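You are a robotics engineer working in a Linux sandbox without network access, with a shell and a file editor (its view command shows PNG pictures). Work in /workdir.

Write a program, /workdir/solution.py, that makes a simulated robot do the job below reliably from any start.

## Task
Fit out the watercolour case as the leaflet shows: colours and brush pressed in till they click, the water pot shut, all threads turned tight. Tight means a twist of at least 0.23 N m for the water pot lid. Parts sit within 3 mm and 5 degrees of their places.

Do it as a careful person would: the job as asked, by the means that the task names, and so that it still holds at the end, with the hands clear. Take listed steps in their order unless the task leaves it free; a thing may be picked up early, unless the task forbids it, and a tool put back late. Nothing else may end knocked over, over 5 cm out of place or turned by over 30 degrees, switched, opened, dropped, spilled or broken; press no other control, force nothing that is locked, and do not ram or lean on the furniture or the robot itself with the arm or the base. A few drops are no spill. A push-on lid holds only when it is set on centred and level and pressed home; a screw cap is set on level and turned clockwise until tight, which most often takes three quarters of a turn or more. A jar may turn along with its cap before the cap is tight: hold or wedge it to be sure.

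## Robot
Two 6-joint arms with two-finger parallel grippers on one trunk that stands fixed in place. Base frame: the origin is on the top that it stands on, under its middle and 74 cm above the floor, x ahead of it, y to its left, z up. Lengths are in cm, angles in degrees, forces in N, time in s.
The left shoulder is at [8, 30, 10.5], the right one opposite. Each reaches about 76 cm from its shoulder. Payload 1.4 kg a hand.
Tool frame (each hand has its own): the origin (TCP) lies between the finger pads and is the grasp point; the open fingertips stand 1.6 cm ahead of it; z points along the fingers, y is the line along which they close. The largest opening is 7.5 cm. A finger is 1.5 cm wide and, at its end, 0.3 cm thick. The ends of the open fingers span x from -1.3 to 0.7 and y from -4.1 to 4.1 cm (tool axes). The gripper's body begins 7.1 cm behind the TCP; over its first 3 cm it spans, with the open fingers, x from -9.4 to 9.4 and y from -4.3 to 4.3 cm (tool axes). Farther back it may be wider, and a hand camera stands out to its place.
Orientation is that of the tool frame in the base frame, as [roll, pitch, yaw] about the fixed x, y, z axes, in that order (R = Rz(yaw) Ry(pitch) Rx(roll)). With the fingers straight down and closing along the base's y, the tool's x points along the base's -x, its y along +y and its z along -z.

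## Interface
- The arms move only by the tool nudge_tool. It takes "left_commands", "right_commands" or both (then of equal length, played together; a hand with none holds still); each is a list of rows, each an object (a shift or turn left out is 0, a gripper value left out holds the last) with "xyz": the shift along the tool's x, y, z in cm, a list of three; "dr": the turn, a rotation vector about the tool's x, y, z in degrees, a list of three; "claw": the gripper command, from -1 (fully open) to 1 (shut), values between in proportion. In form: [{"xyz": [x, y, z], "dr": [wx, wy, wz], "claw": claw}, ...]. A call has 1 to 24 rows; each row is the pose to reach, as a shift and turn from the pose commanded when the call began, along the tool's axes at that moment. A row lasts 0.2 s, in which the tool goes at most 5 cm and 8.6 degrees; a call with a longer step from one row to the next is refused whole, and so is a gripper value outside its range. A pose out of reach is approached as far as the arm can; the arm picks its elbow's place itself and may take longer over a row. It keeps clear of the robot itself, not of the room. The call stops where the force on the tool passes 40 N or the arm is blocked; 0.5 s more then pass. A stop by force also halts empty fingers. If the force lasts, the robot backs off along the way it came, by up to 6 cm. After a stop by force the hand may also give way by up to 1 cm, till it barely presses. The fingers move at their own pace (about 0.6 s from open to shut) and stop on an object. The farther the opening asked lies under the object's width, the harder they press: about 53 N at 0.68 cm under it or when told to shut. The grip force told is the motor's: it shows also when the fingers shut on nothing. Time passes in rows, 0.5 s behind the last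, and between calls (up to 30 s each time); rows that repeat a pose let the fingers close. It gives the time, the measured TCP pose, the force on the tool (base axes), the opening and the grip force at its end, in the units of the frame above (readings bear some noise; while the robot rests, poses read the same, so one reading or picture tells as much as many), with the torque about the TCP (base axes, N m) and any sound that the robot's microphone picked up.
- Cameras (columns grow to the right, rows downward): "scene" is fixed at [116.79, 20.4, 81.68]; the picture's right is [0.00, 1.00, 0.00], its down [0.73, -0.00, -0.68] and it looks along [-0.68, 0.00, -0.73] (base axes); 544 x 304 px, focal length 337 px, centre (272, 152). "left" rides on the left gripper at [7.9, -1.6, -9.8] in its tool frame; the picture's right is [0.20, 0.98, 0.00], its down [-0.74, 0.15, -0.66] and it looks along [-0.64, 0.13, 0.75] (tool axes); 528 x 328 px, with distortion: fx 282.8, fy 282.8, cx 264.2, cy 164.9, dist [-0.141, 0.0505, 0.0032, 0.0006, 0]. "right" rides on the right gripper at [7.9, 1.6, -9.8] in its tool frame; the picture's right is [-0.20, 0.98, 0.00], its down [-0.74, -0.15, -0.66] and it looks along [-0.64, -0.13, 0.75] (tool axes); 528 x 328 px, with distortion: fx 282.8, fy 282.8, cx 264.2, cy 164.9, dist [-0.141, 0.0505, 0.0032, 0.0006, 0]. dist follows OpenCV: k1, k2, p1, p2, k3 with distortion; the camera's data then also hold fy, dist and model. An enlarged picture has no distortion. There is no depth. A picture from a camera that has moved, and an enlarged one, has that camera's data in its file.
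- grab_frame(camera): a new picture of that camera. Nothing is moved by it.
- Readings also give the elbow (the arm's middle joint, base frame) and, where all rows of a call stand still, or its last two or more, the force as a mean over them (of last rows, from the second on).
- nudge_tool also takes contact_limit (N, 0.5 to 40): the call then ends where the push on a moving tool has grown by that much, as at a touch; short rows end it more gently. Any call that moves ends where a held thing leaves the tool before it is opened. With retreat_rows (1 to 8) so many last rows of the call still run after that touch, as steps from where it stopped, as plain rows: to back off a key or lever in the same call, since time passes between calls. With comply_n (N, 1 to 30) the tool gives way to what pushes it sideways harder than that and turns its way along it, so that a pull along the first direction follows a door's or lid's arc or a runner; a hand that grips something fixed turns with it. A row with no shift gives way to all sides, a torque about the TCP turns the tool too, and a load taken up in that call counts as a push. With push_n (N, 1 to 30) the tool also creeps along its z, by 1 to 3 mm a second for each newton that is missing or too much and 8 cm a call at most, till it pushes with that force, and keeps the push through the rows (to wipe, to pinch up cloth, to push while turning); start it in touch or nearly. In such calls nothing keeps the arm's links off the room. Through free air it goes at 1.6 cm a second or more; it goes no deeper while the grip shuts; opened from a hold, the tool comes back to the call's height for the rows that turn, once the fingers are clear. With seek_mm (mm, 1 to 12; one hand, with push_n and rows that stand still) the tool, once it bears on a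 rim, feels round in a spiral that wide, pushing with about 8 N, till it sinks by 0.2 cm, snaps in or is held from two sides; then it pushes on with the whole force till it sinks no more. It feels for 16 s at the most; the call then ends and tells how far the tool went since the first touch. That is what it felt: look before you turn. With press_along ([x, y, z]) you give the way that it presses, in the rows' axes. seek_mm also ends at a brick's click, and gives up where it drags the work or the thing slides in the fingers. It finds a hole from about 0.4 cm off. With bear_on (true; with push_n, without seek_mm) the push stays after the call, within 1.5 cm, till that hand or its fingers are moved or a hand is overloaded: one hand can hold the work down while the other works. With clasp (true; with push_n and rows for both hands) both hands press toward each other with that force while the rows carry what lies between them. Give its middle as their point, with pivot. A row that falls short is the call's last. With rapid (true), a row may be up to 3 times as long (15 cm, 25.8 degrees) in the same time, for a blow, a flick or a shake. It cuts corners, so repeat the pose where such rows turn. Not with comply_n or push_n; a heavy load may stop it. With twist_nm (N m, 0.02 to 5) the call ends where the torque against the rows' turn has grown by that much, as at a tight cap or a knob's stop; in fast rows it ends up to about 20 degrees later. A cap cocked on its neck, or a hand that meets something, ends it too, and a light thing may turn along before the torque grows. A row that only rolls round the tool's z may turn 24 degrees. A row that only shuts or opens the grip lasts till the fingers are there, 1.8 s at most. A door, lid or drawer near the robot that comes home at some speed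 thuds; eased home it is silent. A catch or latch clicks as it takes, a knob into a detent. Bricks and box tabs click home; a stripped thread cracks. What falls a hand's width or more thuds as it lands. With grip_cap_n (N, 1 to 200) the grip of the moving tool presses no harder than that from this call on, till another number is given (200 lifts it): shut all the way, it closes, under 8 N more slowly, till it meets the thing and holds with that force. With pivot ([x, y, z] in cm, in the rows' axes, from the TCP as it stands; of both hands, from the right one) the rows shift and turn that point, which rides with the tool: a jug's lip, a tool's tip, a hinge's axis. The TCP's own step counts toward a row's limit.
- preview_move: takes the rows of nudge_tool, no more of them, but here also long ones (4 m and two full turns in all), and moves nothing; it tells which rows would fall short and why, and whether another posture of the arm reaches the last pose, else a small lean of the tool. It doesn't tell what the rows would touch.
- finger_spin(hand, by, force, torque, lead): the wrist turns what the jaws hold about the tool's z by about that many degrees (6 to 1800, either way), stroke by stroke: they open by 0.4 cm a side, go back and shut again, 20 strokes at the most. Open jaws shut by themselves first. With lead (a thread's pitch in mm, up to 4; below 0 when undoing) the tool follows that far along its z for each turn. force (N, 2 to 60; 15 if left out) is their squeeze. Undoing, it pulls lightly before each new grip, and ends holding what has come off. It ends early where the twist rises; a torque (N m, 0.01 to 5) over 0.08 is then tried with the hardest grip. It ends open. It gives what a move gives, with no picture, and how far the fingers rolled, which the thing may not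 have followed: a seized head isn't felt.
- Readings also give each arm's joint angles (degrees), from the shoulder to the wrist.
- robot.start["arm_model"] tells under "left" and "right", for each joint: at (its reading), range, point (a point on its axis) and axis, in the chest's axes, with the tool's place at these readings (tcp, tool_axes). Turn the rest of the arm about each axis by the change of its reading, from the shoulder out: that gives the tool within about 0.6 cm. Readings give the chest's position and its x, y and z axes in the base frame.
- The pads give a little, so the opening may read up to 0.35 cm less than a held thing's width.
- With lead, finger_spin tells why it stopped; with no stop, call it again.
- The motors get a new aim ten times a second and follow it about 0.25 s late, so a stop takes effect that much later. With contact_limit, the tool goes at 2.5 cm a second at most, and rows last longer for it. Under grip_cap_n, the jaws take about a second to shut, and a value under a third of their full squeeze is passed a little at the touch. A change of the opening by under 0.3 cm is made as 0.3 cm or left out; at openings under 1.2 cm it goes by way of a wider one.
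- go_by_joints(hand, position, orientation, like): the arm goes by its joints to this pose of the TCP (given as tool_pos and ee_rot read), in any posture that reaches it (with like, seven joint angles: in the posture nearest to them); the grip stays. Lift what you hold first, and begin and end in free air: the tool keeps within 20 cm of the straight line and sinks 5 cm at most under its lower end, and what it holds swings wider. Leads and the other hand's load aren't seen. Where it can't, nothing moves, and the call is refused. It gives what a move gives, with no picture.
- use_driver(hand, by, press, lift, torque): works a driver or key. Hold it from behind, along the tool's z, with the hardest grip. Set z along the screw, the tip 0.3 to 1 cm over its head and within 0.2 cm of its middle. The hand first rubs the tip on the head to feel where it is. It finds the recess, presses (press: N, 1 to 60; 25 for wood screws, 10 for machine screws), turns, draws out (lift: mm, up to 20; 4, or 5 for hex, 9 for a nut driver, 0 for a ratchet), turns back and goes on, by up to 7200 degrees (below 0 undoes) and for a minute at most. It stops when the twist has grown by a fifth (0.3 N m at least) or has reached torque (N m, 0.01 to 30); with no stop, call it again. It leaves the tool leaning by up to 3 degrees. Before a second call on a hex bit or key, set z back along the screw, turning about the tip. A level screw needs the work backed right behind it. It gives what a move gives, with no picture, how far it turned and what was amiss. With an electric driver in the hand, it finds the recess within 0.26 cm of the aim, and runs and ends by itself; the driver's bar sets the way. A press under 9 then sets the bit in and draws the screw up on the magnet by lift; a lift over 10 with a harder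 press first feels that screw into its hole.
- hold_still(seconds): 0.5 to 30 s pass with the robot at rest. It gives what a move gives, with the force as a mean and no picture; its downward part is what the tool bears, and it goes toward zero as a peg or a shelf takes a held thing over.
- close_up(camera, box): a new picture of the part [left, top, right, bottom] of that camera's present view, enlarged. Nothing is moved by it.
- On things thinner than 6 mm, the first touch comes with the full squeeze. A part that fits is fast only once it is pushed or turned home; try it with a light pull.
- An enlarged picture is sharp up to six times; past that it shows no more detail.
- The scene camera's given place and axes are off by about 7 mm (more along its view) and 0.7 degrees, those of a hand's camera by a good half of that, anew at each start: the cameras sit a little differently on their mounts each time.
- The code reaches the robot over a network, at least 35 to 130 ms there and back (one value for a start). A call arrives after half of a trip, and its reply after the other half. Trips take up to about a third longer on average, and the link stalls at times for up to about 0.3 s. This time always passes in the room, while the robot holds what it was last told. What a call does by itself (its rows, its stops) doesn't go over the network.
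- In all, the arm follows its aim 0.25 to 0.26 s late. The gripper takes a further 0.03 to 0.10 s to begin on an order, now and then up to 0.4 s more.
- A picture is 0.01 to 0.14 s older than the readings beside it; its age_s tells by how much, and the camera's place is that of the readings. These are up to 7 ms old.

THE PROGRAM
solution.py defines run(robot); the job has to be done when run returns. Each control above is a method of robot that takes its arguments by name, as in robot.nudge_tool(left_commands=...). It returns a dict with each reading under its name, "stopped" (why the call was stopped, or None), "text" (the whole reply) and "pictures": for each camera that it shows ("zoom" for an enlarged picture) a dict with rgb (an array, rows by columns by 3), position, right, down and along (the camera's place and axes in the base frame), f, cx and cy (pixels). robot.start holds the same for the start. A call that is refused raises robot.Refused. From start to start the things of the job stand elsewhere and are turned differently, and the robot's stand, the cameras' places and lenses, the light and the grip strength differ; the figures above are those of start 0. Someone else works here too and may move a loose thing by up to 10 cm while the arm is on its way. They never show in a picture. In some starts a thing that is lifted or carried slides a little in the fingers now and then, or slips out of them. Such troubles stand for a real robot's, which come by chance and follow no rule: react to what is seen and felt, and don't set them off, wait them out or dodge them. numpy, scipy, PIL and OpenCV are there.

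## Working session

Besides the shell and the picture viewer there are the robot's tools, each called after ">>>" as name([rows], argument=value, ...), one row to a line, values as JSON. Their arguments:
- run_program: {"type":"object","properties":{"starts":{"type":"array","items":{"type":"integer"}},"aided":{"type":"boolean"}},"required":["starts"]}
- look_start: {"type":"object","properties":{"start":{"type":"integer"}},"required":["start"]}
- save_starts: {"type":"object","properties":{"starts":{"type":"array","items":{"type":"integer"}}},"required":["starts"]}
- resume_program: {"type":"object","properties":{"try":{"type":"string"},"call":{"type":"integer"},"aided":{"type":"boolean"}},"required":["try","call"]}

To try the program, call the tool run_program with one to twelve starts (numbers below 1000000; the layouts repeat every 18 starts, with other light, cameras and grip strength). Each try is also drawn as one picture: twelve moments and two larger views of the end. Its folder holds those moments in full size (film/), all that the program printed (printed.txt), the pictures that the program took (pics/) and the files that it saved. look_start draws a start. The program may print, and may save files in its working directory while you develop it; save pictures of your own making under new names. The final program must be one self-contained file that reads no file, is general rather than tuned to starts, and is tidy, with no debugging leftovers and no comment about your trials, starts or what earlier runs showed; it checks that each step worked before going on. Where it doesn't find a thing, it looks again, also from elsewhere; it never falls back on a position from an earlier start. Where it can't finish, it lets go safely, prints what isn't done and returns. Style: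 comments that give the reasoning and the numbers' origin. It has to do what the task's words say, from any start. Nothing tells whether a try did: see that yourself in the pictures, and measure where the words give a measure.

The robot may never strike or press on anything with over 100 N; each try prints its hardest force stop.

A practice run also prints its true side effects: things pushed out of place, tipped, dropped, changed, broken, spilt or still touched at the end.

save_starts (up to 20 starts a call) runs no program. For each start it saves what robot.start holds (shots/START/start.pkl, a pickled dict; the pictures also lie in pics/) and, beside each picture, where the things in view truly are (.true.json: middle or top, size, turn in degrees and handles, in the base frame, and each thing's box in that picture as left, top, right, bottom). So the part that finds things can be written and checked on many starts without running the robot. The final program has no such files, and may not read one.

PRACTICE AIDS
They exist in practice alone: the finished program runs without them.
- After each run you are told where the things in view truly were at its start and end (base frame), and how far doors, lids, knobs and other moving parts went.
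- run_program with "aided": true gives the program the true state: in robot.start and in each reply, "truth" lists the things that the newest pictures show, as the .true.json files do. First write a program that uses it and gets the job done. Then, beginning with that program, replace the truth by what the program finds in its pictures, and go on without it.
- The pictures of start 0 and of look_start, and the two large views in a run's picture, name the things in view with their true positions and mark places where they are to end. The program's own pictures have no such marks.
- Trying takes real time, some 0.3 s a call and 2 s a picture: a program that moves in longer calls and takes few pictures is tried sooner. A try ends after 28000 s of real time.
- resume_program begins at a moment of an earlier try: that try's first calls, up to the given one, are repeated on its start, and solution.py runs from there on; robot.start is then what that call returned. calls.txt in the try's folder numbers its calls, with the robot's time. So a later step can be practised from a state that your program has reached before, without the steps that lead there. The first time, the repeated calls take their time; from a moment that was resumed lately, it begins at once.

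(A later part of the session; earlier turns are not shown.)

```bash
cd /workdir; sed -n 1560,1930p solution.py
```

```text
class Handler(World):
    OPEN, RELEASE = 1.6, 0.7  # how much wider than a thing the fingers are to take it, and to let go
    RISE = 4.0  # the height over a grasp from which the camera sees the thing out of the fingers' shade
    # Strokes that draw a thing nearer: how far the fingertips reach past its far edge, and lengths.
    # On a block's top they slip about as easily as it slides, and it tips if they get near its front.
    HOOKS, NUDGES = ((1.5, [4, 8, 12]), (1.0, [4, 8, 12]), (0.5, [3])), ((-0.5, [1.5]), (-1.1, [1.0]))

    def __init__(self, robot):
        super().__init__(robot)
        self.width, self.refused = 0.0, []  # what the fingers read on the thing; tool poses that didn't work
        self.leaflet_moved = False

    def costs(self, poses, opening, without):
        """How awkward it is to bring the tool down to these poses; infinite where it can't be done."""
        Q = inverse(self.hand.base, np.array([poses, shifted(poses, self.RISE * UP)]))
        room = self.hand.room(Q).min(0)
        fine, coarse = np.full((2, len(poses)), -1.0)
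        space = self.space(opening, without, loaded=False)
        fine[room > 2], coarse[room > 2] = np.minimum(*(space.gaps(q[room > 2]) for q in Q))
        # Costly are a joint within 20 degrees of its end, a gap under 3 cm (0.7 at the fingertips), a
        # leaning hand, and an elbow folded past 120 degrees, which brings the hand near the body.
        cost = (np.maximum(1 - room / 20, 0) ** 2 * 3 + np.maximum(1 - coarse / 3, 0) ** 2 * 4
                + np.maximum(1 - fine / 0.7, 0) * 2 + (tilt_of(poses) / 35) ** 2
                + np.maximum(Q[0, :, 2] / 20 - 6, 0) ** 2)
        refused = np.zeros(len(poses), bool)
        for T in self.refused:
            off = (poses - T)[:, :3]
            refused |= (norm(off[..., 3], axis=1) < 1) & (norm(off[..., :3], axis=(1, 2)) < 0.3)
        return np.where((fine > 0.1) & (coarse > 0.5) & ~refused, cost, np.inf)

    def plan(self, name, goals, steepest=90):
        """The best grasp with which a thing can be taken and also set down at one of the goals."""
        G, widths = grasps_of(name)
        cost = np.full(len(G), np.inf)
        for width in set(widths):
            ways = np.flatnonzero((widths == width) & (tilt_of(G) <= steepest))
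            pick = self.costs(self.things[name] @ G[ways], width + self.OPEN, [name])
            order = np.argsort(pick)[:np.isfinite(pick).sum()]
            if name in ROUND:  # it can be set down turned any way, so the two best azimuths of each tilt will do
                slopes = G[ways[order], 2, 0]
                order = order[np.tril(np.isclose(slopes, slopes[:, None])).sum(1) <= 2]
            ways, pick = ways[order], pick[order]
            if len(ways):
                place = self.costs((goals @ G[ways, None]).reshape(-1, 4, 4), width + self.RELEASE, [name])
                cost[ways] = pick + 1.5 * place.reshape(len(ways), -1).min(1)
        return (G[cost.argmin()], widths[cost.argmin()]) if cost.min() < np.inf else None

    def best_goal(self, goals, steepest=90):
        """The goal that the thing in the hand is set down at most easily, if any."""
        poses = goals @ inv(self.in_hand)
        cost = self.costs(poses, self.hand.opening + self.RELEASE, [self.held])
        cost[tilt_of(poses) > steepest + 4] = np.inf
        cost += 0.02 * norm(poses[:, :3, 3] - self.hand.pose[:3, 3], axis=1)
        return cost.argmin() if cost.min() < np.inf else None

    def free_spots(self, name, radius=4.5):
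        """Poses on the bare table, with that much room, where the hand can reach straight down."""
        waist = WAIST[self.hand.side] * [1, 1, 0]
        out, angle = grid(np.arange(22, 41, 3), np.arange(-110, 111, 6))
        spots = waist + out[:, None] * heading(angle)
        spots = spots[self.over_table(spots) > 2.5]
        reach = 9.5 if name == "brush" else 0
        obstacles = self.space(without=[name]).obstacles + [MAST] + sum(COLUMNS.values(), [])
        room = np.min([distance(spots + 0.5 * UP, o) for o in obstacles], axis=0) - reach
        ease = np.minimum(room, radius + 2) - 0.1 * np.abs(norm(spots - waist, axis=1) - 31)
        chosen = []
        for k in np.argsort(-ease):
            if room[k] > min(radius, room.max() - 1) and all(norm(spots[k] - p) > 5 for p in chosen):
                chosen.append(spots[k])
        return np.array([level(x, y, 0, yaw) for x, y, _ in chosen[:8] for yaw in range(0, 360, 30)])

    def hover(self, T):
        """Go to the place above a pose; tells whether the robot will let the tool down from there."""
        over = shifted(T, self.RISE * UP)
        if leeway(inverse(self.hand.base, over)) >= 0:
            self.travel(inverse(self.hand.base, over))
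            if self.hand.reaches(np.array([over, T])):
                return True
        self.refused.append(T)
        return False

    def refind(self, name, within=1.2):
        """Find a thing precisely, in a new picture; tells whether it is about where it was thought to be."""
        before = self.things[name]
        self.look()
        if name not in self.seen:
            # It is pale or partly hidden, perhaps: lay its outline on its place, and beside that.
            spread = (1, 1, 0, 0, 0, 6)
            if name in COLOURS and before[2, 3] > 0.5:  # on the case it may lean on the edge of a well
                spread = (0.5, 0.5, 0.3, 12, 12, 6)
            least = 0.3 if name == "brush" else 0.5  # a third of the brush may lie outside the picture
            for T in [before, *shifted(before, 0.8 * heading(np.arange(0, 360, 60)))]:
                fit = (fit_block(self.view, T, spread, 10) if name in COLOURS else
                       fit_brush(self.view, T, spread, 10) if name == "brush" else
                       fit_round(self.view, T, name, spread, 10))
                if fit.share >= least and (name not in COLOURS or COLOURS[paint_of(self.view, fit.T).argmin()] == name):
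                    self.things[name] = fit.T
                    break
                least = 0.75
            else:
                self.things[name] = before
                self.search(name)
                return False
        # Of the poses that look alike, keep the one that the grasp was planned for.
        after = self.things[name]
        turn = yaw_of(after) - yaw_of(before)
        turn = wrap(turn, 180) if name in COLOURS else wrap(turn) if name == "brush" else 0
        self.things[name] = after @ level(0, 0, 0, yaw_of(before) + turn - yaw_of(after))
        return norm(after[:3, 3] - before[:3, 3]) < within and abs(turn) < 8

    def approach(self, name, G):
        """Find a thing precisely and hover over the tool pose G of its frame; tells whether all is as planned."""
        top = carry(self.things[name], UP * HEIGHTS[name])
        sight = carry(self.things[name] @ G, CAMERA_IN_TOOL[self.hand.side]) + self.RISE * UP - top
        if sight[2] > 0.5 * norm(sight):
            # At a stretch, postures disagree by up to 2 cm; what is seen from this one holds for this one.
            return self.hover(self.things[name] @ G) and self.refind(name, 2.2)
        # From a hand that leans far the camera only grazes the table, so look from higher up first.
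        return self.face(top) and self.refind(name) and self.hover(self.things[name] @ G)

    def pick(self, name, G, width):
        hand = self.hand
        hand.grip = 1 - (width + self.OPEN) / 3.75
        if not self.approach(name, G):
            return
        T = self.things[name] @ G
        if self.costs(T[None], width + self.OPEN, [name])[0] == np.inf:
            return
        if hand.settle(shifted(T, min(HEIGHTS[name], 3.0) * UP), 0.2) > 0.6 or hand.settle(T, 0.18) > 0.6:
            self.refused.append(T)
            raise Trouble(f"the fingers don't get round the {name}")
        hand.set_opening(0)
        if not -0.45 < hand.opening - width < 0.25:
            hand.set_opening(width + self.OPEN)
            if name == "brush" and self.things[name][2, 3] < BOARD[2]:
                # One picture hardly tells whether it lies on its rest or on the table, so try the other.
                self.brush_height = self.things[name][2, 3] = REST_HEIGHT - self.brush_height
            raise Trouble(f"the grip missed the {name}")
        # The closing fingers have squared it and drawn it to their middle.
        off = untwist(inv(G) @ inv(self.things.pop(name)) @ hand.pose)
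        self.held, self.in_hand, self.width = name, inv(G @ twist(off * [1, 0, 1, 0, 1, 0])), hand.opening
        if name == "brush":
            self.brush_height = 0.0
        self.rise()

    def rise(self, by=RISE):
        self.hand.move(shifted(self.hand.pose, by * UP))

    def let_go(self):
        name, hand = self.held, self.hand
        self.things[name], self.held = hand.pose @ self.in_hand, None
        hand.set_opening(hand.opening + 0.15 + self.RELEASE)
        self.rise()

    def still_held(self):
        """Whether the fingers still read the thing's width; if not, note where it was lost."""
        if self.held and self.hand.opening < self.width - 0.6:
            self.lost_at[self.held], self.held = self.hand.pose[:3, 3] * [1, 1, 0], None
        return self.held is not None

    def see_load(self, view):
        """Things slide in the fingers at times."""
        name = self.held
        if not self.still_held():
            raise Trouble(f"the {name} has slipped out")
        if name == "brush":
            # The end of its red handle, the last five points of the outline, shows how far it has slid.
            fit = fit_brush(view, self.hand.pose @ self.in_hand, (0.7, 0.05, 0.1, 0, 3, 0.7), 30)
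            if fit.share > 0.3 and fit.agree[-5:].sum() >= 2:
                self.in_hand = inv(self.hand.pose) @ fit.T
        else:
            in_hand, strength = find_in_hand(view, self.hand.pose, name, self.in_hand)
            if strength > 0.35:
                self.in_hand = in_hand

    def set_down(self, spots):
        """Set the thing in the hand on the table, at one of these poses. If it sits so askew that
        the hand can't bring it down level, it is set on an edge, and falls flat."""
        name, hand = self.held, self.hand
        for lean in (0, 0, 0, 10, 20, 30, 45):
            goals = (spots[:, None] @ [twist([0, 0, 2 * np.sin(np.radians(lean)), *(angle * self.in_hand[1, :3])])
                                       for angle in {lean, -lean}]).reshape(-1, 4, 4)
            k = self.best_goal(shifted(goals, 0.4 * UP))  # the fingers may have gripped it quite low
            if k is not None and self.hover(goals[k] @ inv(self.in_hand)):
                self.look()
                self.see_load(self.view)
                if self.best_goal(shifted(goals[k:k + 1], 0.4 * UP)) is not None:
                    hand.settle(shifted(goals[k] @ inv(self.in_hand), 0.8 * UP), 0.3)
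                    hand.follow(hand.line(shifted(goals[k] @ inv(self.in_hand), -0.15 * UP)), 0.15)
                    self.let_go()
                    self.things[name] = upright(self.things[name])
                    return
        raise Trouble(f"no place to set the {name} down")

    def plan_drag(self, name, strokes):
        """How to draw a thing that can't be gripped to a better place: a tool pose in which the back
        of the shut fingers lies over its far edge, and the shift. None if there is no way."""
        waist, at = WAIST[self.hand.side], self.things[name][:3, 3]
        obstacles = self.space(without=[name]).obstacles + [MAST] + sum(COLUMNS.values(), [])
        aslant, tilt, roll = grid(np.arange(-30, 31, 7.5), [0, 10, 20, 30, 36, 42, *range(48, 73, 3)], [-90, 90])
        slope = np.tan(np.radians(79 - tilt))  # of their back: the fingers thicken by 11 degrees
        # Where there is a choice, keep off a full stretch: there the hand is up to 2 cm from its readings.
        for ease, (past, lengths) in itertools.product((8, 0), strokes if name != "brush" else ()):
            sink = np.clip(past * slope, 0, HEIGHTS[name] - 0.6)
            # Its way has to be bare, and to end nearer to where the arm works best, 35 cm out.
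            length, angle = grid(lengths, bearing(at - waist) + np.arange(0, 360, 10))
            shifts = -length[:, None] * heading(angle)
            ways = at + 0.5 * UP + shifts[:, None] * np.linspace(0.25, 1, 8)[:, None]
            room = np.min([distance(ways, o) for o in obstacles], axis=0)
            gain = abs(norm((at - waist)[:2]) - 35) - np.abs(norm((at + shifts - waist)[:, :2], axis=1) - 35)
            gain += 2 * (np.minimum(room[:, -1], 4) - min(4, *(distance(at + 0.5 * UP, o) for o in obstacles)))
            fair = (room.min(1) > 2.4) & (self.over_table(at + shifts) > -1) & (gain > 0.3 * length)
            for k in np.flatnonzero(fair)[np.argsort(-gain[fair])]:
                # The point that will meet the edge lies in line with the thing's middle.
                toward = heading(angle[k] - yaw_of(self.things[name]))
                edge = LID_RADIUS if name in ROUND else np.abs(toward) @ BLOCK / 2
                meets = at + HEIGHTS[name] * UP + np.outer(edge + past - sink / slope, heading(angle[k]))
                tips = meets + sink[:, None] * (heading(angle[k] + aslant) / slope[:, None] - UP)
                T = touches(tips, angle[k] + aslant, tilt, roll)
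                Q = inverse(self.hand.base, shifted(T, self.RISE * UP))
                cost = self.costs(T, 0, [name]) + (aslant / 15) ** 2 + np.abs(Q[:, 5] - self.hand.q[5]) / 100
                cost[self.hand.room(Q) < ease] = np.inf
                for part in (0.25, 0.5, 0.75, 1):
                    cost[cost < np.inf] += self.costs(shifted(T[cost < np.inf], part * shifts[k]), 0, [name]) / 2
                if cost.min() < np.inf:
                    # Fingertips that ride over it must not get to its near edge, where they would
                    # flip it; so one stroke goes only the first part of the way.
                    return T[cost.argmin()], shifts[k] * np.clip(past + 2 * edge - 1, 1.5, length[k]) / length[k]
        return None

    def drag(self, name, T, shift):
        hand, at = self.hand, self.things[name][:3, 3]
        hand.grip = 1
        if not self.approach(name, inv(self.things[name]) @ T):
            return
        T = shifted(T, self.things[name][:3, 3] - at)
        if leeway(inverse(hand.base, shifted(T, 1.6 * UP))) < 0 or self.space(0, [name]).gap(inverse(hand.base, T)) < 0:
            return
        hand.settle(shifted(T, 1.6 * UP), 0.25)
        # Where the fingertips can't get far below the edge, they have to bear on it. Elsewhere
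        # 1 N, which lowers them by 0.4 cm, makes up for a hand that is higher than it seems.
        press = np.interp(carry(T, [0, 0, 1.45])[2], [0.9, 1.7], [1, 3])
        hand.follow(hand.line(T), 0.15, press)
        hand.follow(inverse(hand.base, between(T, shifted(T, shift), np.linspace(0.1, 1, 10))), 0.25, press)
        self.things[name] = shifted(self.things[name], shift)
        self.rise()

    def within_reach(self, name, strokes, without=()):
        """Whether a thing could be gripped or drawn if those others were not there."""
        things, self.things = self.things, {n: T for n, T in self.things.items() if n not in without}
        try:
            return bool(self.plan(name, self.free_spots(name)) or self.plan_drag(name, strokes))
        finally:
            self.things = things

    def ease_leaflet_back(self):
        """Slide the leaflet's near end back, by the foot of its board. It turns about a point some
        22 cm past its middle, so 6 cm there turn it by 8 degrees and shift its middle by 3 cm."""
        hand, leaflet = self.hand, self.things["leaflet"]
        end = np.sign(carry(inv(leaflet), WAIST[hand.side])[0])
        inset, aslant, tilt, roll = grid([2, 4, 6], np.arange(-90, 91, 15), [0, 10, 20, 30], [-90, 0, 90, 180])
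        starts = np.c_[end * (LEAFLET[0] / 2 - inset), 0 * inset - 2.6, 0 * inset + 1]
        T, shift = leaflet @ touches(starts, 90 + aslant, tilt, roll), 8.4 * leaflet[:3, 1]
        cost = self.costs(T, 0, []) + self.costs(shifted(T, shift), 0, ["leaflet"]) + 0.3 * inset
        hand.grip = 1
        if cost.min() == np.inf or not self.hover(T[cost.argmin()]):
            raise Trouble("the leaflet is in the way")
        hand.settle(T[cost.argmin()], 0.3)
        self.leaflet_moved = True
        self.things["leaflet"] = leaflet @ level(-22 * end, 0, 0, 8 * end) @ level(22 * end, 0)
        hand.move(shifted(T[cost.argmin()], shift), 0.2)
        hand.move(shifted(hand.pose, self.RISE * UP - 0.4 * shift))
        self.see_leaflet()

    def put_aside(self, name, away_from):
        """Move a thing to a free spot, 15 cm from that point if there is one."""
        def spots():
            spots = self.free_spots(name)
            away = norm(spots[:, :3, 3] - away_from, axis=1)
            return spots[away > min(15, away.max() - 1)]

        self.fetch(name, spots)
        self.set_down(spots())

    def bring_within_reach(self, name):
        """Do one thing toward gripping what can't be gripped now: draw it nearer, or clear the way."""
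        if plan := self.plan_drag(name, self.HOOKS):
            return self.drag(name, *plan)
        if self.face(self.things[name][:3, 3]) and not self.refind(name):
            return None  # it lies elsewhere, so plan anew
        at = self.things[name][:3, 3]
        near = {n: norm(T[:3, 3] - at) for n, T in self.things.items() if n in LOOSE and n not in {name, *self.seated}}
        near = sorted((n for n in near if near[n] < 20), key=near.get)
        movable = [n for n in near if n != "brush" and self.within_reach(n, self.HOOKS)]
        for strokes in (self.HOOKS, self.NUDGES):
            if plan := self.plan_drag(name, strokes):
                return self.drag(name, *plan)
            if movable and self.within_reach(name, strokes, near):
                in_the_way = (n for n in movable if self.within_reach(name, strokes, [n]))
                return self.put_aside(next(in_the_way, movable[0]), at)
        if self.leaflet_moved or not self.within_reach(name, self.HOOKS + self.NUDGES, near + ["leaflet"]):
            raise Trouble(f"the {name} is out of reach")
        return self.ease_leaflet_back()

    def fetch(self, name, goals, steepest=90):
        """Get a thing into the hand such that it can be set at one of the poses that goals() gives,
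        by way of the table if need be; gives that goal's number."""
        regrips = 0
        for _ in range(20):
            if self.held:
                k = self.best_goal(goals(), steepest) if self.held == name else None
                if k is not None:
                    return k
                if (regrips := regrips + 1) > 3:
                    break
                self.set_down(self.free_spots(self.held))
            if name not in self.things:
                self.search(name)
            if plan := self.plan(name, goals(), steepest) or self.plan(name, self.free_spots(name)):
                self.pick(name, *plan)
            else:
                self.bring_within_reach(name)
        raise Trouble(f"the {name} can't be taken")


# ======================================================================================
# The job
# ======================================================================================

CLOCKWISE = np.arange(0, -360, -10)  # azimuths of the tool as it turns the lid
LID_GRASP = grasp(0.0, 0.0, 0.3)
# The second hand holds the pot low and a little from below, with its fingertips 1.2 cm past the
# axis. That keeps it over 1 cm from the first, however that is turned.
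POT_GRASP = tool(1.2 * UP, 0, 102) @ pose(p=(0, 0, -0.4))
STAND_OFF = pose(p=(0, 0, -10))  # where the second hand waits, from its hold on the pot
TIGHT = 0.46  # N m: twice the 0.23 that is asked, as friction puts the reading off by up to 0.15


class Job(Handler):
    def __init__(self, robot):
        super().__init__(robot)
        self.tight, self.clicks_before = False, 0

    # ---------------------------------------------------------------- into the case

    def clicked(self):
        return self.robot.clicks > self.clicks_before

    def press(self, forces):
        """Press down ever harder, till the click."""
        for force in forces:
            if self.clicked() or self.hand.bear([-force * UP] * 2):
                break
        self.hand.relax()

    def lay_in(self, name, seats, depth):
        """Fetch a part and lower it into one of its seats (poses in the case's frame), which begin
        that much higher. It ends with the part there, still held."""
        hand, (G, widths) = self.hand, grasps_of(name)
        poses = (self.things["case"] @ seats[:2, None] @ G).reshape(-1, 4, 4)
        possible = self.costs(poses, widths.min() + self.RELEASE, [name]) < np.inf
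        if not possible.any():
            raise Trouble(f"the place of the {name} is out of reach")
        # A hand that leans little sees and presses best.
        steepest = max(np.resize(tilt_of(G), len(possible))[possible].min() + 11, 31)
        seat = seats[self.fetch(name, lambda: self.things["case"] @ seats, steepest)]

        def target(rise):
            return shifted(self.things["case"] @ seat @ inv(self.in_hand), rise * UP)

        for _ in range(4):
```

```bash
cd /workdir; sed -n 1930,2310p solution.py
```

```text
        for _ in range(4):
            aimed = target(0)
            if not self.hover(aimed):
                raise Trouble(f"the hand can't bring the {name} to its place")
            self.look()
            self.see_load(self.view)
            if not self.see_case(self.view):
                self.look_at_case()
                aimed = target(0)
                self.hover(aimed)
            if norm(target(0)[:3, 3] - aimed[:3, 3]) < 1:
                break
        if self.costs(target(0)[None], hand.opening + self.RELEASE, [name])[0] == np.inf:
            raise Trouble(f"the hand has no room at the place of the {name}")
        hand.settle(target(depth + 1.6), 0.2)
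        for _ in range(3):
            hand.settle(target(depth + 0.4), 0.07)
            view = hand.look()
            self.see_load(view)
            self.see_case(view)
            if norm((target(0) - hand.pose)[:2, 3]) < 0.1:
                break
        self.clicks_before = self.robot.clicks
        hand.follow(hand.line(target(0)), 0.2)
        # A light push to each side in turn lets it slide off the lead-in; a firmer one, off the rim.
        # Nothing guides the brush lengthwise, so that is only pushed across.
        for push, count in ((1.5, 4), (3.0, 8)):
            if not self.clicked():
                angles = [90, 270] if name == "brush" else [0, 180, 90, 270, 45, 225, 135, 315][:count]
                sides = push * heading(yaw_of(self.things["case"]) + np.repeat(angles, 2))
                hand.bear(np.r_[sides, [[0, 0, 0]]] - 3 * UP)
            off = (hand.pose - target(0))[:3, 3]  # the well's walls keep it within 0.25 cm
            if self.clicked() or off[2] < 0.5 * depth and norm(off[:2]) < 0.35:
                return seat
        raise Trouble(f"the {name} doesn't go into its place")

    def press_on_top(self, name, point):
        """Press a part that lies in its place with the shut fingertips."""
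        hand = self.hand
        T = touches(point, *grid(np.arange(0, 360, 15), np.arange(0, 41, 5), [0]))
        cost = self.costs(T, 0, [name])
        hand.grip = 1
        if cost.min() == np.inf or not self.hover(T[cost.argmin()]):
            raise Trouble(f"the fingertips don't reach the {name}")
        hand.settle(shifted(T[cost.argmin()], 0.6 * UP), 0.15)
        hand.follow(hand.line(shifted(T[cost.argmin()], -0.2 * UP)), 0.15)
        self.press((5, 14, 19, 24, 30))
        self.rise()

    def press_brush(self, seat):
        """It clicks only within 0.25 cm of its place, and a camera that looks along it can't tell
        that for sure. So if it doesn't, ease it up, shift it between the clips and press again."""
        for along in (0, 0.3, -0.3, 0.6, -0.6):
            if along:
                T = seat @ level(along, 0) @ inv(self.in_hand)
                self.hand.settle(shifted(T, 0.4 * UP), 0.1)
                self.hand.follow(self.hand.line(T), 0.2)
            self.press((8, 13, 19))
            if self.clicked():
                return

    def click_in(self, name):
        """Press a colour into its well, or the brush into its clips."""
        if name == "brush":
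            seat = self.lay_in(name, level(*BRUSH_SEAT)[None], CLIP_TOP - BRUSH_SEAT[2])
            self.press_brush(self.things["case"] @ seat)
        else:
            seat = self.lay_in(name, level(*WELLS[name], np.array([0, 180])), BOARD[2] - WELLS[name][2])
            self.press((8, 13, 18, 23))
        self.let_go()
        self.things[name] = self.things["case"] @ seat
        if not self.clicked():
            self.press_on_top(name, carry(self.things[name], UP * HEIGHTS[name]))
        if not self.clicked():
            raise Trouble(f"the {name} doesn't click")
        self.seated.add(name)

    def press_again(self):
        """If one of the parts has popped out since, press them in turn till it has clicked again."""
        parts = [name for name in ORDER + ["brush"] if name in self.seated]
        for name in parts:
            if self.robot.clicks < len(parts):
                self.clicks_before = self.robot.clicks
                self.look_at_case()
                self.press_on_top(name, carry(self.things[name], UP * HEIGHTS[name]))

    def seat_pot(self):
        name = "shut pot"
        if self.held:  # it hangs askew after the twisting; the table squares it
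            self.set_down(self.free_spots(name))
        seat = self.lay_in(name, level(*RING, np.arange(0, 360, 30)), RING_TOP - RING[2])
        self.hand.bear([-5 * UP] * 2)
        self.hand.relax()
        self.let_go()
        # Nothing clicks here, so look. A pot that stood on the ring would be 1.1 cm higher or 0.5 cm off.
        self.look()
        self.see_case(self.view)
        self.things[name] = self.things["case"] @ seat
        fit = fit_round(self.view, self.things[name], name, (0.6, 0.6, 0.6, 0, 0, 0), 14)
        off = carry(inv(self.things[name]), fit.T[:3, 3])
        if fit.share < 0.5 or norm(off[:2]) > 0.45 or off[2] > 0.6:
            if fit.share >= 0.5:
                self.things[name] = fit.T
            raise Trouble("the pot doesn't stand in its ring")
        self.seated.add(name)

    # ---------------------------------------------------------------- the lid

    def ready_other_hand(self):
        """Calibrate the other arm too. Both arms see the case, which ties their maps together."""
        self.tuck()
        with self.other_hand() as hand:
            hand.frame = np.eye(4)
            try:
                case = self.calibrate()[2]
            finally:
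                self.tuck()
        self.look_at_case()
        frame = upright(self.things["case"]) @ inv(case)
        span = norm(carry(frame, WAIST[hand.side]) - WAIST[self.hand.side])
        if abs(span - norm(WAIST["left"] - WAIST["right"])) > 1.5 or abs(yaw_of(frame)) > 14:
            raise Trouble("the arms disagree on where the case is")
        hand.frame = frame

    def turns_at(self, pot, without):
        """The longest run of azimuths through which the hand can turn the lid of a pot at this pose."""
        poses = pot @ level(0, 0, LID_SHUT, CLOCKWISE) @ LID_GRASP
        possible = self.costs(poses, 2 * LID_RADIUS + self.OPEN, without) < np.inf
        lengths = np.cumprod([np.roll(possible, -k) for k in range(len(possible))], axis=0).sum(0)
        return CLOCKWISE[lengths.argmax()] + CLOCKWISE[:lengths.max()]

    def fetch_upright(self, name, goals):
        """Take a round thing with the fingers straight down; its azimuth then counts as the tool's."""
        self.fetch(name, goals, 1)
        self.in_hand = self.in_hand @ level(0, 0, 0, yaw_of(inv(self.in_hand) @ pose(FINGERS_DOWN)))

    def regrip_lid(self, lids):
        """Open the fingers, turn back through these poses of the lid, and grip it at the first."""
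        hand = self.hand
        hand.set_opening(2 * LID_RADIUS + self.OPEN)
        hand.follow(inverse(hand.base, lids[::-1] @ LID_GRASP))
        hand.settle(lids[0] @ LID_GRASP, 0.12)
        hand.set_opening(0)
        if abs(hand.opening - self.width) > 0.3:
            raise Trouble("the grip missed the lid")

    def set_lid_on(self, azimuth):
        """The lid has 0.1 cm of play on the neck, less than the hand may miss by, and it doesn't slide on
        the rim. So it comes down leaning, till its low edge hangs beside the neck. That edge draws the
        light pot along by 1.2 cm, which centres it, while the lid swings down level."""
        hand, sides = self.hand, np.arange(0, 360, 30)[:, None]
        # How far that edge is outside the neck and below its rim, and the lean: over, down, in, and the swing.
        out, below, lean = np.r_[[[0.9, -0.5, 25], [0.9, 0.55, 25]],
                                 np.linspace([-0.6, 0.55, 25], [-1.2, 0.45, 0], 11)].T
        ways = (level(*self.things["pot"][:2, 3], POT_HEIGHT, sides) @ level(NECK_RADIUS + out, 0, -below)
                @ pose(rot(1, lean)) @ level(-NECK_RADIUS, 0, 0, azimuth - sides) @ inv(self.in_hand))
        ends = (ways[:, -1] @ self.in_hand)[:, :3, 3] * [1, 1, 0] + 0.5 * UP
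        room = np.min([distance(ends, o) for o in self.space(without=["pot"]).obstacles], axis=0)
        cost = self.costs(ways[:, 1], hand.opening, ["pot"]) + self.costs(ways[:, -1], hand.opening, ["pot"])
        over, down, hooked, *swing = ways[np.argmin(cost + 5 * np.maximum(POT_RADIUS + 1.5 - room, 0))]
        hand.settle(over, 0.15)
        hand.follow(hand.line(down), 0.15)
        hand.follow(hand.line(hooked), 0.1)
        hand.follow(inverse(hand.base, np.array(swing)), 0.25)

    def screw_lid(self):
        """Set the lid on the pot and run it down its thread. It ends with the fingers still on it."""
        hand = self.hand
        if "pot" not in self.things:
            self.search("pot")

        def turns(pot):
            return self.turns_at(level(*pot[:2, 3]), ["pot", "lid"])

        if len(turns(self.things["pot"])) < 14:
            spots = self.free_spots("pot").reshape(-1, 12, 4, 4)
            room = np.array([len(turns(spot[0])) for spot in spots])
            spots = spots[room >= min(room.max(), 16)].reshape(-1, 4, 4)
            self.fetch("pot", lambda: spots)
            self.set_down(spots)

        def lid_at(height, azimuth):
            return level(*self.things["pot"][:2, 3], height, azimuth)

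        self.fetch_upright("lid", lambda: lid_at(LID_SET, CLOCKWISE[::3]))
        for _ in range(3):
            azimuths = turns(self.things["pot"])[1:-1]
            if len(azimuths) < 7:
                raise Trouble("no room to turn the lid")
            # Lower down than this, the lid hides the pot.
            self.travel(inverse(hand.base, lid_at(11.5, azimuths[0]) @ inv(self.in_hand)))
            if self.refind("pot"):
                break
        else:
            raise Trouble("the pot doesn't stay in its place")
        self.see_load(self.view)
        hand.move(lid_at(LID_SET + 2.5, azimuths[0]) @ inv(self.in_hand))
        self.see_load(hand.look())
        self.set_lid_on(azimuths[0])
        self.round = ["shut pot"]
        try:
            self.run_down(azimuths)
        except Trouble:
            self.let_go()
            raise
        finally:
            self.lost_at["shut pot"] = self.things.pop("pot")[:3, 3]
            self.things.pop("lid", None)
        self.held, self.in_hand = "shut pot", self.in_hand @ level(0, 0, -LID_SHUT)

    def run_down(self, azimuths):
        """The thread takes a turn and a half. Pressed down with 16 N, the pot stands still for that
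        and then slips round on the table, at about 0.12 N m."""
        hand, turned = self.hand, 0
        while turned < 640:
            if turned:
                height = max(LID_SET - PITCH * turned / 360, LID_SHUT)
                self.regrip_lid(level(*(hand.pose @ self.in_hand)[:2, 3], height, azimuths))
                self.in_hand = inv(LID_GRASP)
            hand.bear([-6 * UP])
            way = level(*(hand.pose @ self.in_hand)[:3, 3], azimuths[1:]) @ inv(self.in_hand)
            if hand.follow(inverse(hand.base, way), press=16):
                raise Trouble("turning the lid was stopped: " + hand.reply["stopped"])
            hand.relax()
            turned += azimuths[0] - azimuths[-1]
            if (hand.pose @ self.in_hand)[2, 3] > LID_SET + 0.05:
                return  # it seems to ride on the rim, 0.3 cm higher, and would fall off if it were let go

    def lift_by_lid(self):
        """If the thread has taken, the pot comes along. One that stays behind shows clear of the lid
        and of the picture's edge from 8 cm up and 1.5 cm back, or from 4 and 3."""
        self.rise(2)
        back, up = grid(np.arange(0, 3.1, 0.5), [8, 6, 4])
        Q = inverse(self.hand.base, upright(self.hand.pose @ self.in_hand) @ level(back, 0, up) @ inv(self.in_hand))
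        awkward = (self.hand.room(Q) < 3) | (self.space().gap(Q) < 2)
        self.travel(Q[np.argmin(np.abs(back + 0.4 * up - 4.7) + 9 * awkward)])
        self.round = ["pot"]
        self.look()
        if "pot" in self.seen:
            self.held, self.round, self.in_hand = "lid", ["lid", "pot"], self.in_hand @ level(0, 0, LID_SHUT)
            raise Trouble("the lid's thread has not taken")
        self.round = ["shut pot"]

    def meeting(self):
        """A pose of the pot in the air where the other hand can hold it, and the azimuths through
        which this one can turn its lid. So high up, the wrist needs the pot to lean a little."""
        x, y, z, turn, lean = grid(np.arange(24, 47, 4), np.arange(-28, 29, 4), [9, 12, 15], [-20, 0, 20], [10, 20, 30])
        feet = np.c_[x, y, z]
        out, across = (bearing(feet - WAIST[hand.side]) for hand in (self.hand, self.other))
        pots = pose(rot(2, out) @ rot(1, -lean) @ rot(2, across + turn - out), feet)
        with self.other_hand():
            cost = self.costs(pots @ POT_GRASP, 7.5, ["other arm"]) + self.costs(pots @ POT_GRASP @ STAND_OFF, 7.5, [])
        lids = pots @ level(0, 0, LID_SHUT, out - across - turn)
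        cost += self.costs(lids @ LID_GRASP, 2 * LID_RADIUS + self.OPEN, ["other arm"])
        cost += (lean / 20) ** 2 + 0.03 * norm(feet - self.hand.pose[:3, 3], axis=1)
        cost[self.over_table(feet) < 2] = np.inf
        for k in np.argsort(cost)[:40]:
            azimuths = self.turns_at(pots[k], ["other arm"])
            if cost[k] < np.inf and len(azimuths) >= 14:
                return pots[k], azimuths[len(azimuths) // 2 - 6:][:12]
        raise Trouble("no room for both hands at the pot")

    def tighten(self):
        """The table can't hold the pot against the twist that is asked, so the other hand does."""
        hand, (pot, azimuths) = self.hand, self.meeting()

        def twist_read():
            return hand.reply[hand.side + "_moment"] @ pot[:3, 2]

        with self.other_hand() as other:
            other.grip = -1
            self.travel(inverse(other.base, pot @ POT_GRASP @ STAND_OFF))
        try:
            self.travel(inverse(hand.base, pot @ level(0, 0, 0, azimuths[0]) @ inv(self.in_hand)))
            self.see_load(hand.look())
            # A turn in free air shows how much of the twist that is read is the wrist's own friction.
            hand.move(pot @ level(0, 0, 0, azimuths[1]) @ inv(self.in_hand))
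            friction = twist_read()
            pot[:3, 3] = (hand.pose @ self.in_hand)[:3, 3]
            other.settle(pot @ POT_GRASP @ pose(p=(0, 0, -4)), 0.3)
            other.settle(pot @ POT_GRASP, 0.25)
            other.set_opening(0)
            if not -0.45 < other.opening - 2 * POT_RADIUS < 0.25:
                raise Trouble("the other hand missed the pot")
            for stroke in range(8):
                if stroke:
                    self.regrip_lid(hand.pose @ self.in_hand @ level(0, 0, LID_SHUT, azimuths[1:] - azimuths[-1]))
                    self.in_hand = inv(level(0, 0, LID_SHUT) @ LID_GRASP)
                start = hand.pose @ self.in_hand
                # The twist grows by about 0.06 N m in each of these steps, and by 0.3 at the thread's end.
                for angle in np.arange(4, azimuths[1] - azimuths[-1] + 1, 4):
                    if hand.follow(inverse(hand.base, start @ level(0, 0, 0, -angle) @ inv(self.in_hand))):
                        raise Trouble("tightening was stopped: " + hand.reply["stopped"])
                    if twist_read() - friction >= TIGHT:
                        self.tight = True
                        break
                hand.relax()
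                if self.tight:
                    return
            raise Trouble("the lid doesn't get tight")
        finally:
            if hand.grip < 1:  # a mishap between two strokes: the pot must not fall
                hand.set_opening(0)
            with self.other_hand():
                other.set_opening(7.5)
                if norm(other.pose[:3, 3] - pot[:3, 3]) < 8:
                    other.move(other.pose @ STAND_OFF)
                self.tuck()

    def shut_pot(self):
        name = "shut pot"
        if name in self.round and self.held != name:  # after a mishap: see whether the lid is still on
            self.round = ROUND
            with contextlib.suppress(Trouble):
                self.search(name, "pot")
            self.round = ["lid", "pot"] if "pot" in self.things else [name]
        if self.tight:
            return
        if self.held != name:
            if name in self.round:
                self.fetch_upright(name, lambda: self.free_spots(name))
            else:
                self.screw_lid()
            self.lift_by_lid()
        self.tighten()

    # ---------------------------------------------------------------- the whole

    def recover(self):
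        """Get the hand clear after a step has failed."""
        self.robot.hold_still(seconds=0.5)
        self.hand.aim = None
        self.still_held()
        if self.hand.pose[2, 3] < 8:
            self.rise()

    def attempt(self, step, *arguments):
        """Do a step, and again if it fails; tells whether it worked."""
        for failures in range(6):
            try:
                if failures in (2, 4) and self.held:  # it may sit otherwise than it seems to; a fresh grip mends that
                    self.set_down(self.free_spots(self.held))
                step(*arguments)
                return True
            except Exception as trouble:  # a fit that breaks down must not leave a part in the hand either
                print(f"{step.__name__}: {trouble}")
                with contextlib.suppress(Trouble):
                    self.recover()
        return False

    def clear_off(self):
        if self.held:
            self.set_down(self.free_spots(self.held))
        self.tuck()


def run(robot):
    job = Job(robot)
    if not job.attempt(job.survey):
        print("Not done: the case was not found, so nothing is fitted.")
        return
    # What fails at first gets a second turn, when the table is emptier.
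    for name in 2 * ORDER + 2 * ["brush"]:
        if name not in job.seated:
            job.attempt(job.click_in, name)
    job.attempt(job.press_again)
    if job.attempt(job.ready_other_hand) and job.attempt(job.shut_pot):
        job.attempt(job.seat_pot)
    job.attempt(job.clear_off)
    undone = [name for name in ORDER + ["brush", "shut pot"] if name not in job.seated]
    if job.robot.clicks < len(job.seated - {"shut pot"}):
        print("Not done: a part has come unclicked.")
    if not job.tight:
        print("Not done: the pot's lid is not on tight.")
    print("Not in place: " + ", ".join(undone) if undone else "All parts are in place.")
```

>>> run_program(starts=[400,401,402,403,404,405])

```text
start 400: the program ran to its end; ended at 810 s after 600 calls; force stops 0; side effects: none; picture: runs/072_start400/film.png
truly, at the start (base frame, cm): watercolour case middle [41.1, -40.9, 1.5], turned -48.0 degrees; water pot middle [62.4, -45.9, 2.2], turned -58.0 degrees; watercolour block middle [25.2, -27.8, 0.8], turned -57.0 degrees; watercolour block middle [19.5, -13.4, 0.8], turned -46.0 degrees; watercolour block middle [22.0, -17.1, 0.8], turned -20.0 degrees; watercolour block middle [46.0, -62.8, 0.8], turned -50.0 degrees; watercolour block middle [35.2, -18.6, 0.8], turned -35.0 degrees; watercolour block middle [63.8, -66.5, 0.8], turned -70.0 degrees; watercolour block middle [14.9, -35.7, 0.8], turned -18.0 degrees; watercolour block middle [31.0, -25.0, 0.8], turned -40.0 degrees; watercolour block middle [42.2, -60.3, 0.8], turned -46.0 degrees; watercolour block middle [15.8, -24.7, 0.8], turned -99.0 degrees; water pot lid middle [65.6, -55.9, 0.7], turned 170.0 degrees; travel brush middle [44.6, -27.9, 1.8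], turned -40.0 degrees; etching press drive gear middle [44.0, 29.8, 7.0], turned to 0.0 degrees (shut 0.0, open 360.0); etching press roller middle [59.1, 45.0, 16.3], turned to 0.0 degrees (shut 0.0, open 360.0)
truly, at the end (base frame, cm): watercolour case middle [41.1, -40.9, 1.5], turned -48.0 degrees; water pot middle [49.8, -46.7, 3.8], turned -121.0 degrees; watercolour block middle [37.1, -29.8, 1.9], turned -48.0 degrees; watercolour block middle [39.7, -32.7, 1.9], turned -48.0 degrees; watercolour block middle [42.3, -35.6, 1.9], turned -48.0 degrees; watercolour block middle [44.9, -38.5, 1.9], turned -48.0 degrees; watercolour block middle [47.5, -41.4, 1.9], turned -48.0 degrees; watercolour block middle [33.2, -33.3, 1.9], turned -47.0 degrees; watercolour block middle [35.8, -36.2, 1.9], turned 132.0 degrees; watercolour block middle [38.4, -39.1, 1.9], turned -48.0 degrees; watercolour block middle [41.0, -42.0, 1.9], turned -48.0 degrees; watercolour block middle [43.6, -44.9, 1.9], turned 133.0 degrees; water pot lid middle [49.8, -46.7, 5.9], turned -44.0 degrees; travel brush middle [36.8, -44.5, 2.7], turned -48.0 degrees; etching press drive gear middle [44.0, 29.8, 7.0], turned to 0.0 degrees (shut 0.0, open 360.0); brush rest middle [44.1, -27.5, 0.9], turned -40.0 degrees
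truly, parts that move: etching press drive gear turns from 0 (shut) to 360 (open) degrees: 0 at the start, 0 to 0 on the way, 0 at the end; etching press roller turns from 0 (shut) to 360 (open) degrees: 0 at the start, 0 to 0 on the way, 0 at the end; etching press bearings slides from 0 (shut) to 4 (open) mm: 0 at the start, 0 to 0 on the way, 0 at the end
seat_pot: the shut pot doesn't go into its place
All parts are in place.

start 401: the program ran to its end; ended at 1187 s after 837 calls; force stops 0; side effects: none; picture: runs/072_start401/film.png
truly, at the start (base frame, cm): watercolour case middle [48.5, 29.7, 1.5], turned 40.0 degrees; water pot middle [58.8, 47.7, 2.2], turned 28.0 degrees; watercolour block middle [51.0, 12.9, 0.8], turned 36.0 degrees; watercolour block middle [18.1, 7.3, 0.8], turned 45.0 degrees; watercolour block middle [20.7, 11.7, 0.8], turned 61.0 degrees; watercolour block middle [71.9, 38.3, 0.8], turned 57.0 degrees; watercolour block middle [25.3, 15.3, 0.8], turned 31.0 degrees; watercolour block middle [74.6, 44.7, 0.8], turned 67.0 degrees; watercolour block middle [46.8, 7.1, 0.8], turned 46.0 degrees; watercolour block middle [37.6, 11.0, 0.8], turned 32.0 degrees; watercolour block middle [62.9, 21.7, 0.8], turned 51.0 degrees; watercolour block middle [40.8, 3.4, 0.8], turned 66.0 degrees; water pot lid middle [65.6, 40.7, 0.7], turned -142.0 degrees; travel brush middle [40.4, 38.6, 1.8], turned 37.0 degrees; brush rest middle [39.8, 38.2, 0.9], turned 37.0 degrees; watercolour leaflet middle [30.6, 54.8, 13.3], turned 35.0 degrees
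truly, at the end (base frame, cm): watercolour case middle [48.3, 29.7, 1.5], turned 40.0 degrees; water pot middle [54.3, 38.1, 3.8], turned -64.0 degrees; watercolour block middle [37.1, 26.0, 1.9], turned 40.0 degrees; watercolour block middle [40.1, 28.5, 1.9], turned -140.0 degrees; watercolour block middle [43.1, 31.1, 1.9], turned -140.0 degrees; watercolour block middle [46.1, 33.6, 1.9], turned 40.0 degrees; watercolour block middle [49.1, 36.1, 1.9], turned 40.0 degrees; watercolour block middle [40.5, 22.1, 1.9], turned 40.0 degrees; watercolour block middle [43.4, 24.6, 1.9], turned 40.0 degrees; watercolour block middle [46.4, 27.1, 1.9], turned 40.0 degrees; watercolour block middle [49.4, 29.6, 1.9], turned 40.0 degrees; watercolour block middle [52.4, 32.1, 1.9], turned 40.0 degrees; water pot lid middle [54.3, 38.1, 5.9], turned -73.0 degrees; travel brush middle [51.8, 25.3, 2.7], turned 40.0 degrees; watercolour leaflet middle [30.6, 54.8, 13.3], turned 35.0 degrees; brush rest middle [39.8, 38.2, 0.9], turned 37.0 degrees
All parts are in place.

start 402: the program ran to its end; ended at 656 s after 493 calls; force stops 0; side effects: none; picture: runs/072_start402/film.png
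truly, at the start (base frame, cm): watercolour case middle [21.7, -20.0, 1.5], turned -98.0 degrees; water pot middle [29.8, -39.8, 2.2], turned -81.0 degrees; watercolour block middle [15.0, 3.2, 0.8], turned -118.0 degrees; watercolour block middle [24.5, 17.4, 0.8], turned -44.0 degrees; watercolour block middle [15.7, -2.2, 0.8], turned -82.0 degrees; watercolour block middle [35.4, 2.3, 0.8], turned -117.0 degrees; watercolour block middle [9.3, -51.7, 0.8], turned -84.0 degrees; watercolour block middle [17.1, 10.1, 0.8], turned -63.0 degrees; watercolour block middle [22.7, 1.4, 0.8], turned -105.0 degrees; watercolour block middle [20.1, -38.9, 0.8], turned -125.0 degrees; watercolour block middle [9.1, 2.3, 0.8], turned -69.0 degrees; water pot lid middle [32.4, -47.0, 0.7], turned 118.0 degrees; travel brush middle [34.0, -25.8, 1.8], turned -90.0 degrees; watercolour leaflet middle [51.5, -22.2, 13.3], turned -87.0 degrees; brush rest middle [34.0, -25.2, 0.9], turned -90.0 degrees; etching press drive gear middle [72.2, 30.0, 7.0], turned to 0.0 degrees (shut 0.0, open 360.0)
truly, at the end (base frame, cm): watercolour case middle [21.7, -20.0, 1.5], turned -98.0 degrees; water pot middle [22.8, -30.5, 3.8], turned 131.0 degrees; watercolour block middle [27.5, -9.9, 1.9], turned -98.0 degrees; watercolour block middle [27.0, -13.7, 1.9], turned 82.0 degrees; watercolour block middle [26.5, -17.6, 1.9], turned -98.0 degrees; watercolour block middle [25.9, -21.4, 1.9], turned 82.0 degrees; watercolour block middle [25.4, -25.3, 1.9], turned 81.0 degrees; watercolour block middle [22.4, -9.1, 1.9], turned 82.0 degrees; watercolour block middle [21.9, -13.0, 1.9], turned -98.0 degrees; watercolour block middle [21.3, -16.9, 1.9], turned -98.0 degrees; watercolour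 block middle [20.8, -20.7, 1.9], turned -98.0 degrees; watercolour block middle [20.2, -24.6, 1.9], turned -98.0 degrees; water pot lid middle [22.8, -30.5, 5.9], turned -30.0 degrees; travel brush middle [16.1, -19.1, 2.7], turned -98.0 degrees; brush rest middle [34.0, -25.2, 0.9], turned -90.0 degrees; watercolour leaflet middle [51.5, -22.2, 13.3], turned -87.0 degrees
truly, parts that move: etching press drive gear turns from 0 (shut) to 360 (open) degrees: 0 at the start, 0 to 0 on the way, 0 at the end
All parts are in place.

start 403: the program ran to its end; ended at 703 s after 513 calls; force stops 0; side effects: none; picture: runs/072_start403/film.png
truly, at the start (base frame, cm): watercolour case middle [22.2, -19.7, 1.5], turned -98.0 degrees; water pot middle [35.4, -39.1, 2.2], turned -98.0 degrees; watercolour block middle [7.5, -4.0, 0.8], turned -130.0 degrees; watercolour block middle [34.0, 17.5, 0.8], turned -55.0 degrees; watercolour block middle [34.2, 10.8, 0.8], turned -60.0 degrees; watercolour block middle [28.7, -38.0, 0.8], turned -57.0 degrees; watercolour block middle [31.1, 1.4, 0.8], turned -54.0 degrees; watercolour block middle [9.6, -42.8, 0.8], turned -84.0 degrees; watercolour block middle [18.0, 0.0, 0.8], turned -74.0 degrees; watercolour block middle [23.6, 4.6, 0.8], turned -110.0 degrees; watercolour block middle [18.9, -42.2, 0.8], turned -122.0 degrees; watercolour block middle [24.2, 17.3, 0.8], turned -114.0 degrees; water pot lid middle [35.4, -49.2, 0.7], turned 81.0 degrees; travel brush middle [38.3, -19.5, 1.8], turned -107.0 degrees; brush rest middle [38.5, -18.9, 0.9], turned -107.0 degrees; watercolour leaflet middle [55.3, -7.6, 13.3], turned -89.0 degrees
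truly, at the end (base frame, cm): watercolour case middle [22.2, -19.7, 1.5], turned -98.0 degrees; water pot middle [23.2, -30.1, 3.8], turned -43.0 degrees; watercolour block middle [28.1, -9.5, 1.9], turned 81.0 degrees; watercolour block middle [27.5, -13.4, 1.9], turned -99.0 degrees; watercolour block middle [27.0, -17.2, 1.9], turned 82.0 degrees; watercolour block middle [26.4, -21.1, 1.9], turned -98.0 degrees; watercolour block middle [25.8, -25.0, 1.9], turned 82.0 degrees; watercolour block middle [23.0, -8.8, 1.9], turned 82.0 degrees; watercolour block middle [22.4, -12.6, 1.9], turned -98.0 degrees; watercolour block middle [21.8, -16.5, 1.9], turned -98.0 degrees; watercolour block middle [21.3, -20.4, 1.9], turned -99.0 degrees; watercolour block middle [20.7, -24.2, 1.9], turned 81.0 degrees; water pot lid middle [23.2, -30.1, 5.9], turned 174.0 degrees; travel brush middle [16.7, -18.7, 2.7], turned -99.0 degrees; brush rest middle [38.5, -18.9, 0.9], turned -107.0 degrees
truly, parts that move: etching press drive gear turns from 0 (shut) to 360 (open) degrees: 0 at the start, 0 to 0 on the way, 0 at the end
All parts are in place.

start 404: the program ran to its end; ended at 913 s after 656 calls; force stops 0; side effects: none; picture: runs/072_start404/film.png
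truly, at the start (base frame, cm): watercolour case middle [47.9, 31.9, 1.5], turned 35.0 degrees; water pot middle [56.3, 54.5, 2.2], turned 58.0 degrees; watercolour block middle [36.8, 14.4, 0.8], turned 3.0 degrees; watercolour block middle [14.9, 17.3, 0.8], turned 23.0 degrees; watercolour block middle [66.2, 52.6, 0.8], turned 82.0 degrees; watercolour block middle [21.1, 20.9, 0.8], turned 47.0 degrees; watercolour block middle [73.3, 39.1, 0.8], turned 61.0 degrees; watercolour block middle [42.5, 8.4, 0.8], turned 58.0 degrees; watercolour block middle [65.6, 45.9, 0.8], turned 12.0 degrees; watercolour block middle [29.1, 12.4, 0.8], turned 6.0 degrees; water pot lid middle [57.3, 63.8, 0.7], turned -150.0 degrees; travel brush middle [36.0, 50.4, 1.8], turned 60.0 degrees; brush rest middle [35.7, 49.8, 0.9], turned 60.0 degrees; watercolour leaflet middle [28.5, 65.7, 13.3], turned 44.0 degrees
truly, at the end (base frame, cm): watercolour case middle [47.8, 31.9, 1.5], turned 35.0 degrees; water pot middle [54.5, 39.8, 3.8], turned -48.0 degrees; watercolour block middle [36.3, 29.3, 1.9], turned 35.0 degrees; watercolour block middle [39.5, 31.5, 1.9], turned 35.0 degrees; watercolour block middle [42.7, 33.8, 1.9], turned 35.0 degrees; watercolour block middle [45.9, 36.0, 1.9], turned 35.0 degrees; watercolour block middle [49.1, 38.2, 1.9], turned -145.0 degrees; watercolour block middle [39.3, 25.0, 1.9], turned -145.0 degrees; watercolour block middle [42.5, 27.3, 1.9], turned 35.0 degrees; watercolour block middle [45.7, 29.5, 1.9], turned 35.0 degrees; watercolour block middle [48.9, 31.8, 1.9], turned 35.0 degrees; watercolour block middle [52.1, 34.0, 1.9], turned 35.0 degrees; water pot lid middle [54.5, 39.8, 5.9], turned -131.0 degrees; travel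 brush middle [50.9, 27.3, 2.7], turned 36.0 degrees; brush rest middle [35.7, 49.8, 0.9], turned 60.0 degrees; watercolour leaflet middle [28.5, 65.7, 13.3], turned 44.0 degrees
truly, parts that move: etching press drive gear turns from 0 (shut) to 360 (open) degrees: 0 at the start, 0 to 0 on the way, 0 at the end
shut_pot: the grip missed the lid
All parts are in place.

start 405: the program ran to its end; ended at 1007 s after 744 calls; force stops 0; side effects: none; picture: runs/072_start405/film.png
truly, at the start (base frame, cm): watercolour case middle [48.9, 27.3, 1.5], turned 48.0 degrees; water pot middle [54.6, 51.4, 2.2], turned 39.0 degrees; watercolour block middle [43.9, 6.7, 0.8], turned 20.0 degrees; watercolour block middle [15.2, 11.2, 0.8], turned 96.0 degrees; watercolour block middle [33.7, 12.3, 0.8], turned 56.0 degrees; watercolour block middle [68.1, 47.1, 0.8], turned 25.0 degrees; watercolour block middle [20.3, 18.7, 0.8], turned 38.0 degrees; watercolour block middle [78.1, 44.1, 0.8], turned 79.0 degrees; watercolour block middle [21.9, 9.7, 0.8], turned 19.0 degrees; watercolour block middle [29.6, 19.6, 0.8], turned 38.0 degrees; watercolour block middle [58.7, 42.4, 0.8], turned 37.0 degrees; watercolour block middle [32.2, 0.6, 0.8], turned 26.0 degrees; water pot lid middle [61.0, 55.1, 0.7], turned -118.0 degrees; travel brush middle [43.9, 42.8, 1.8], turned 42.0 degrees; watercolour leaflet middle [29.7, 52.8, 13.3], turned 55.0 degrees; etching press bed middle [-25.5, 59.4, 11.4], slid to 0.0 (shut 0.0, open 38.0)
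truly, at the end (base frame, cm): watercolour case middle [48.8, 27.3, 1.5], turned 49.0 degrees; water pot middle [53.4, 36.6, 3.8], turned -144.0 degrees; watercolour block middle [38.3, 22.0, 1.9], turned 49.0 degrees; watercolour block middle [40.9, 24.9, 1.9], turned -131.0 degrees; watercolour block middle [43.4, 27.8, 1.9], turned 49.0 degrees; watercolour block middle [46.0, 30.8, 1.9], turned 49.0 degrees; watercolour block middle [48.6, 33.7, 1.9], turned -131.0 degrees; watercolour block middle [42.2, 18.5, 1.9], turned 49.0 degrees; watercolour block middle [44.8, 21.5, 1.9], turned 49.0 degrees; watercolour block middle [47.4, 24.4, 1.9], turned 49.0 degrees; watercolour block middle [49.9, 27.4, 1.9], turned 49.0 degrees; watercolour block middle [52.5, 30.3, 1.9], turned 49.0 degrees; water pot lid middle [53.4, 36.6, 5.9], turned 93.0 degrees; travel brush middle [52.9, 23.5, 2.7], turned 50.0 degrees; watercolour leaflet middle [27.2, 55.0, 13.3], turned 47.0 degrees; brush rest middle [43.4, 42.4, 0.9], turned 42.0 degrees
truly, parts that move: etching press bed slides from 0 (shut) to 380 (open) mm: 0 at the start, 0 to 0 on the way, 0 at the end; etching press drive gear turns from 0 (shut) to 360 (open) degrees: 0 at the start, 0 to 0 on the way, 0 at the end
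seat_pot: the shut pot doesn't go into its place
All parts are in place.
```

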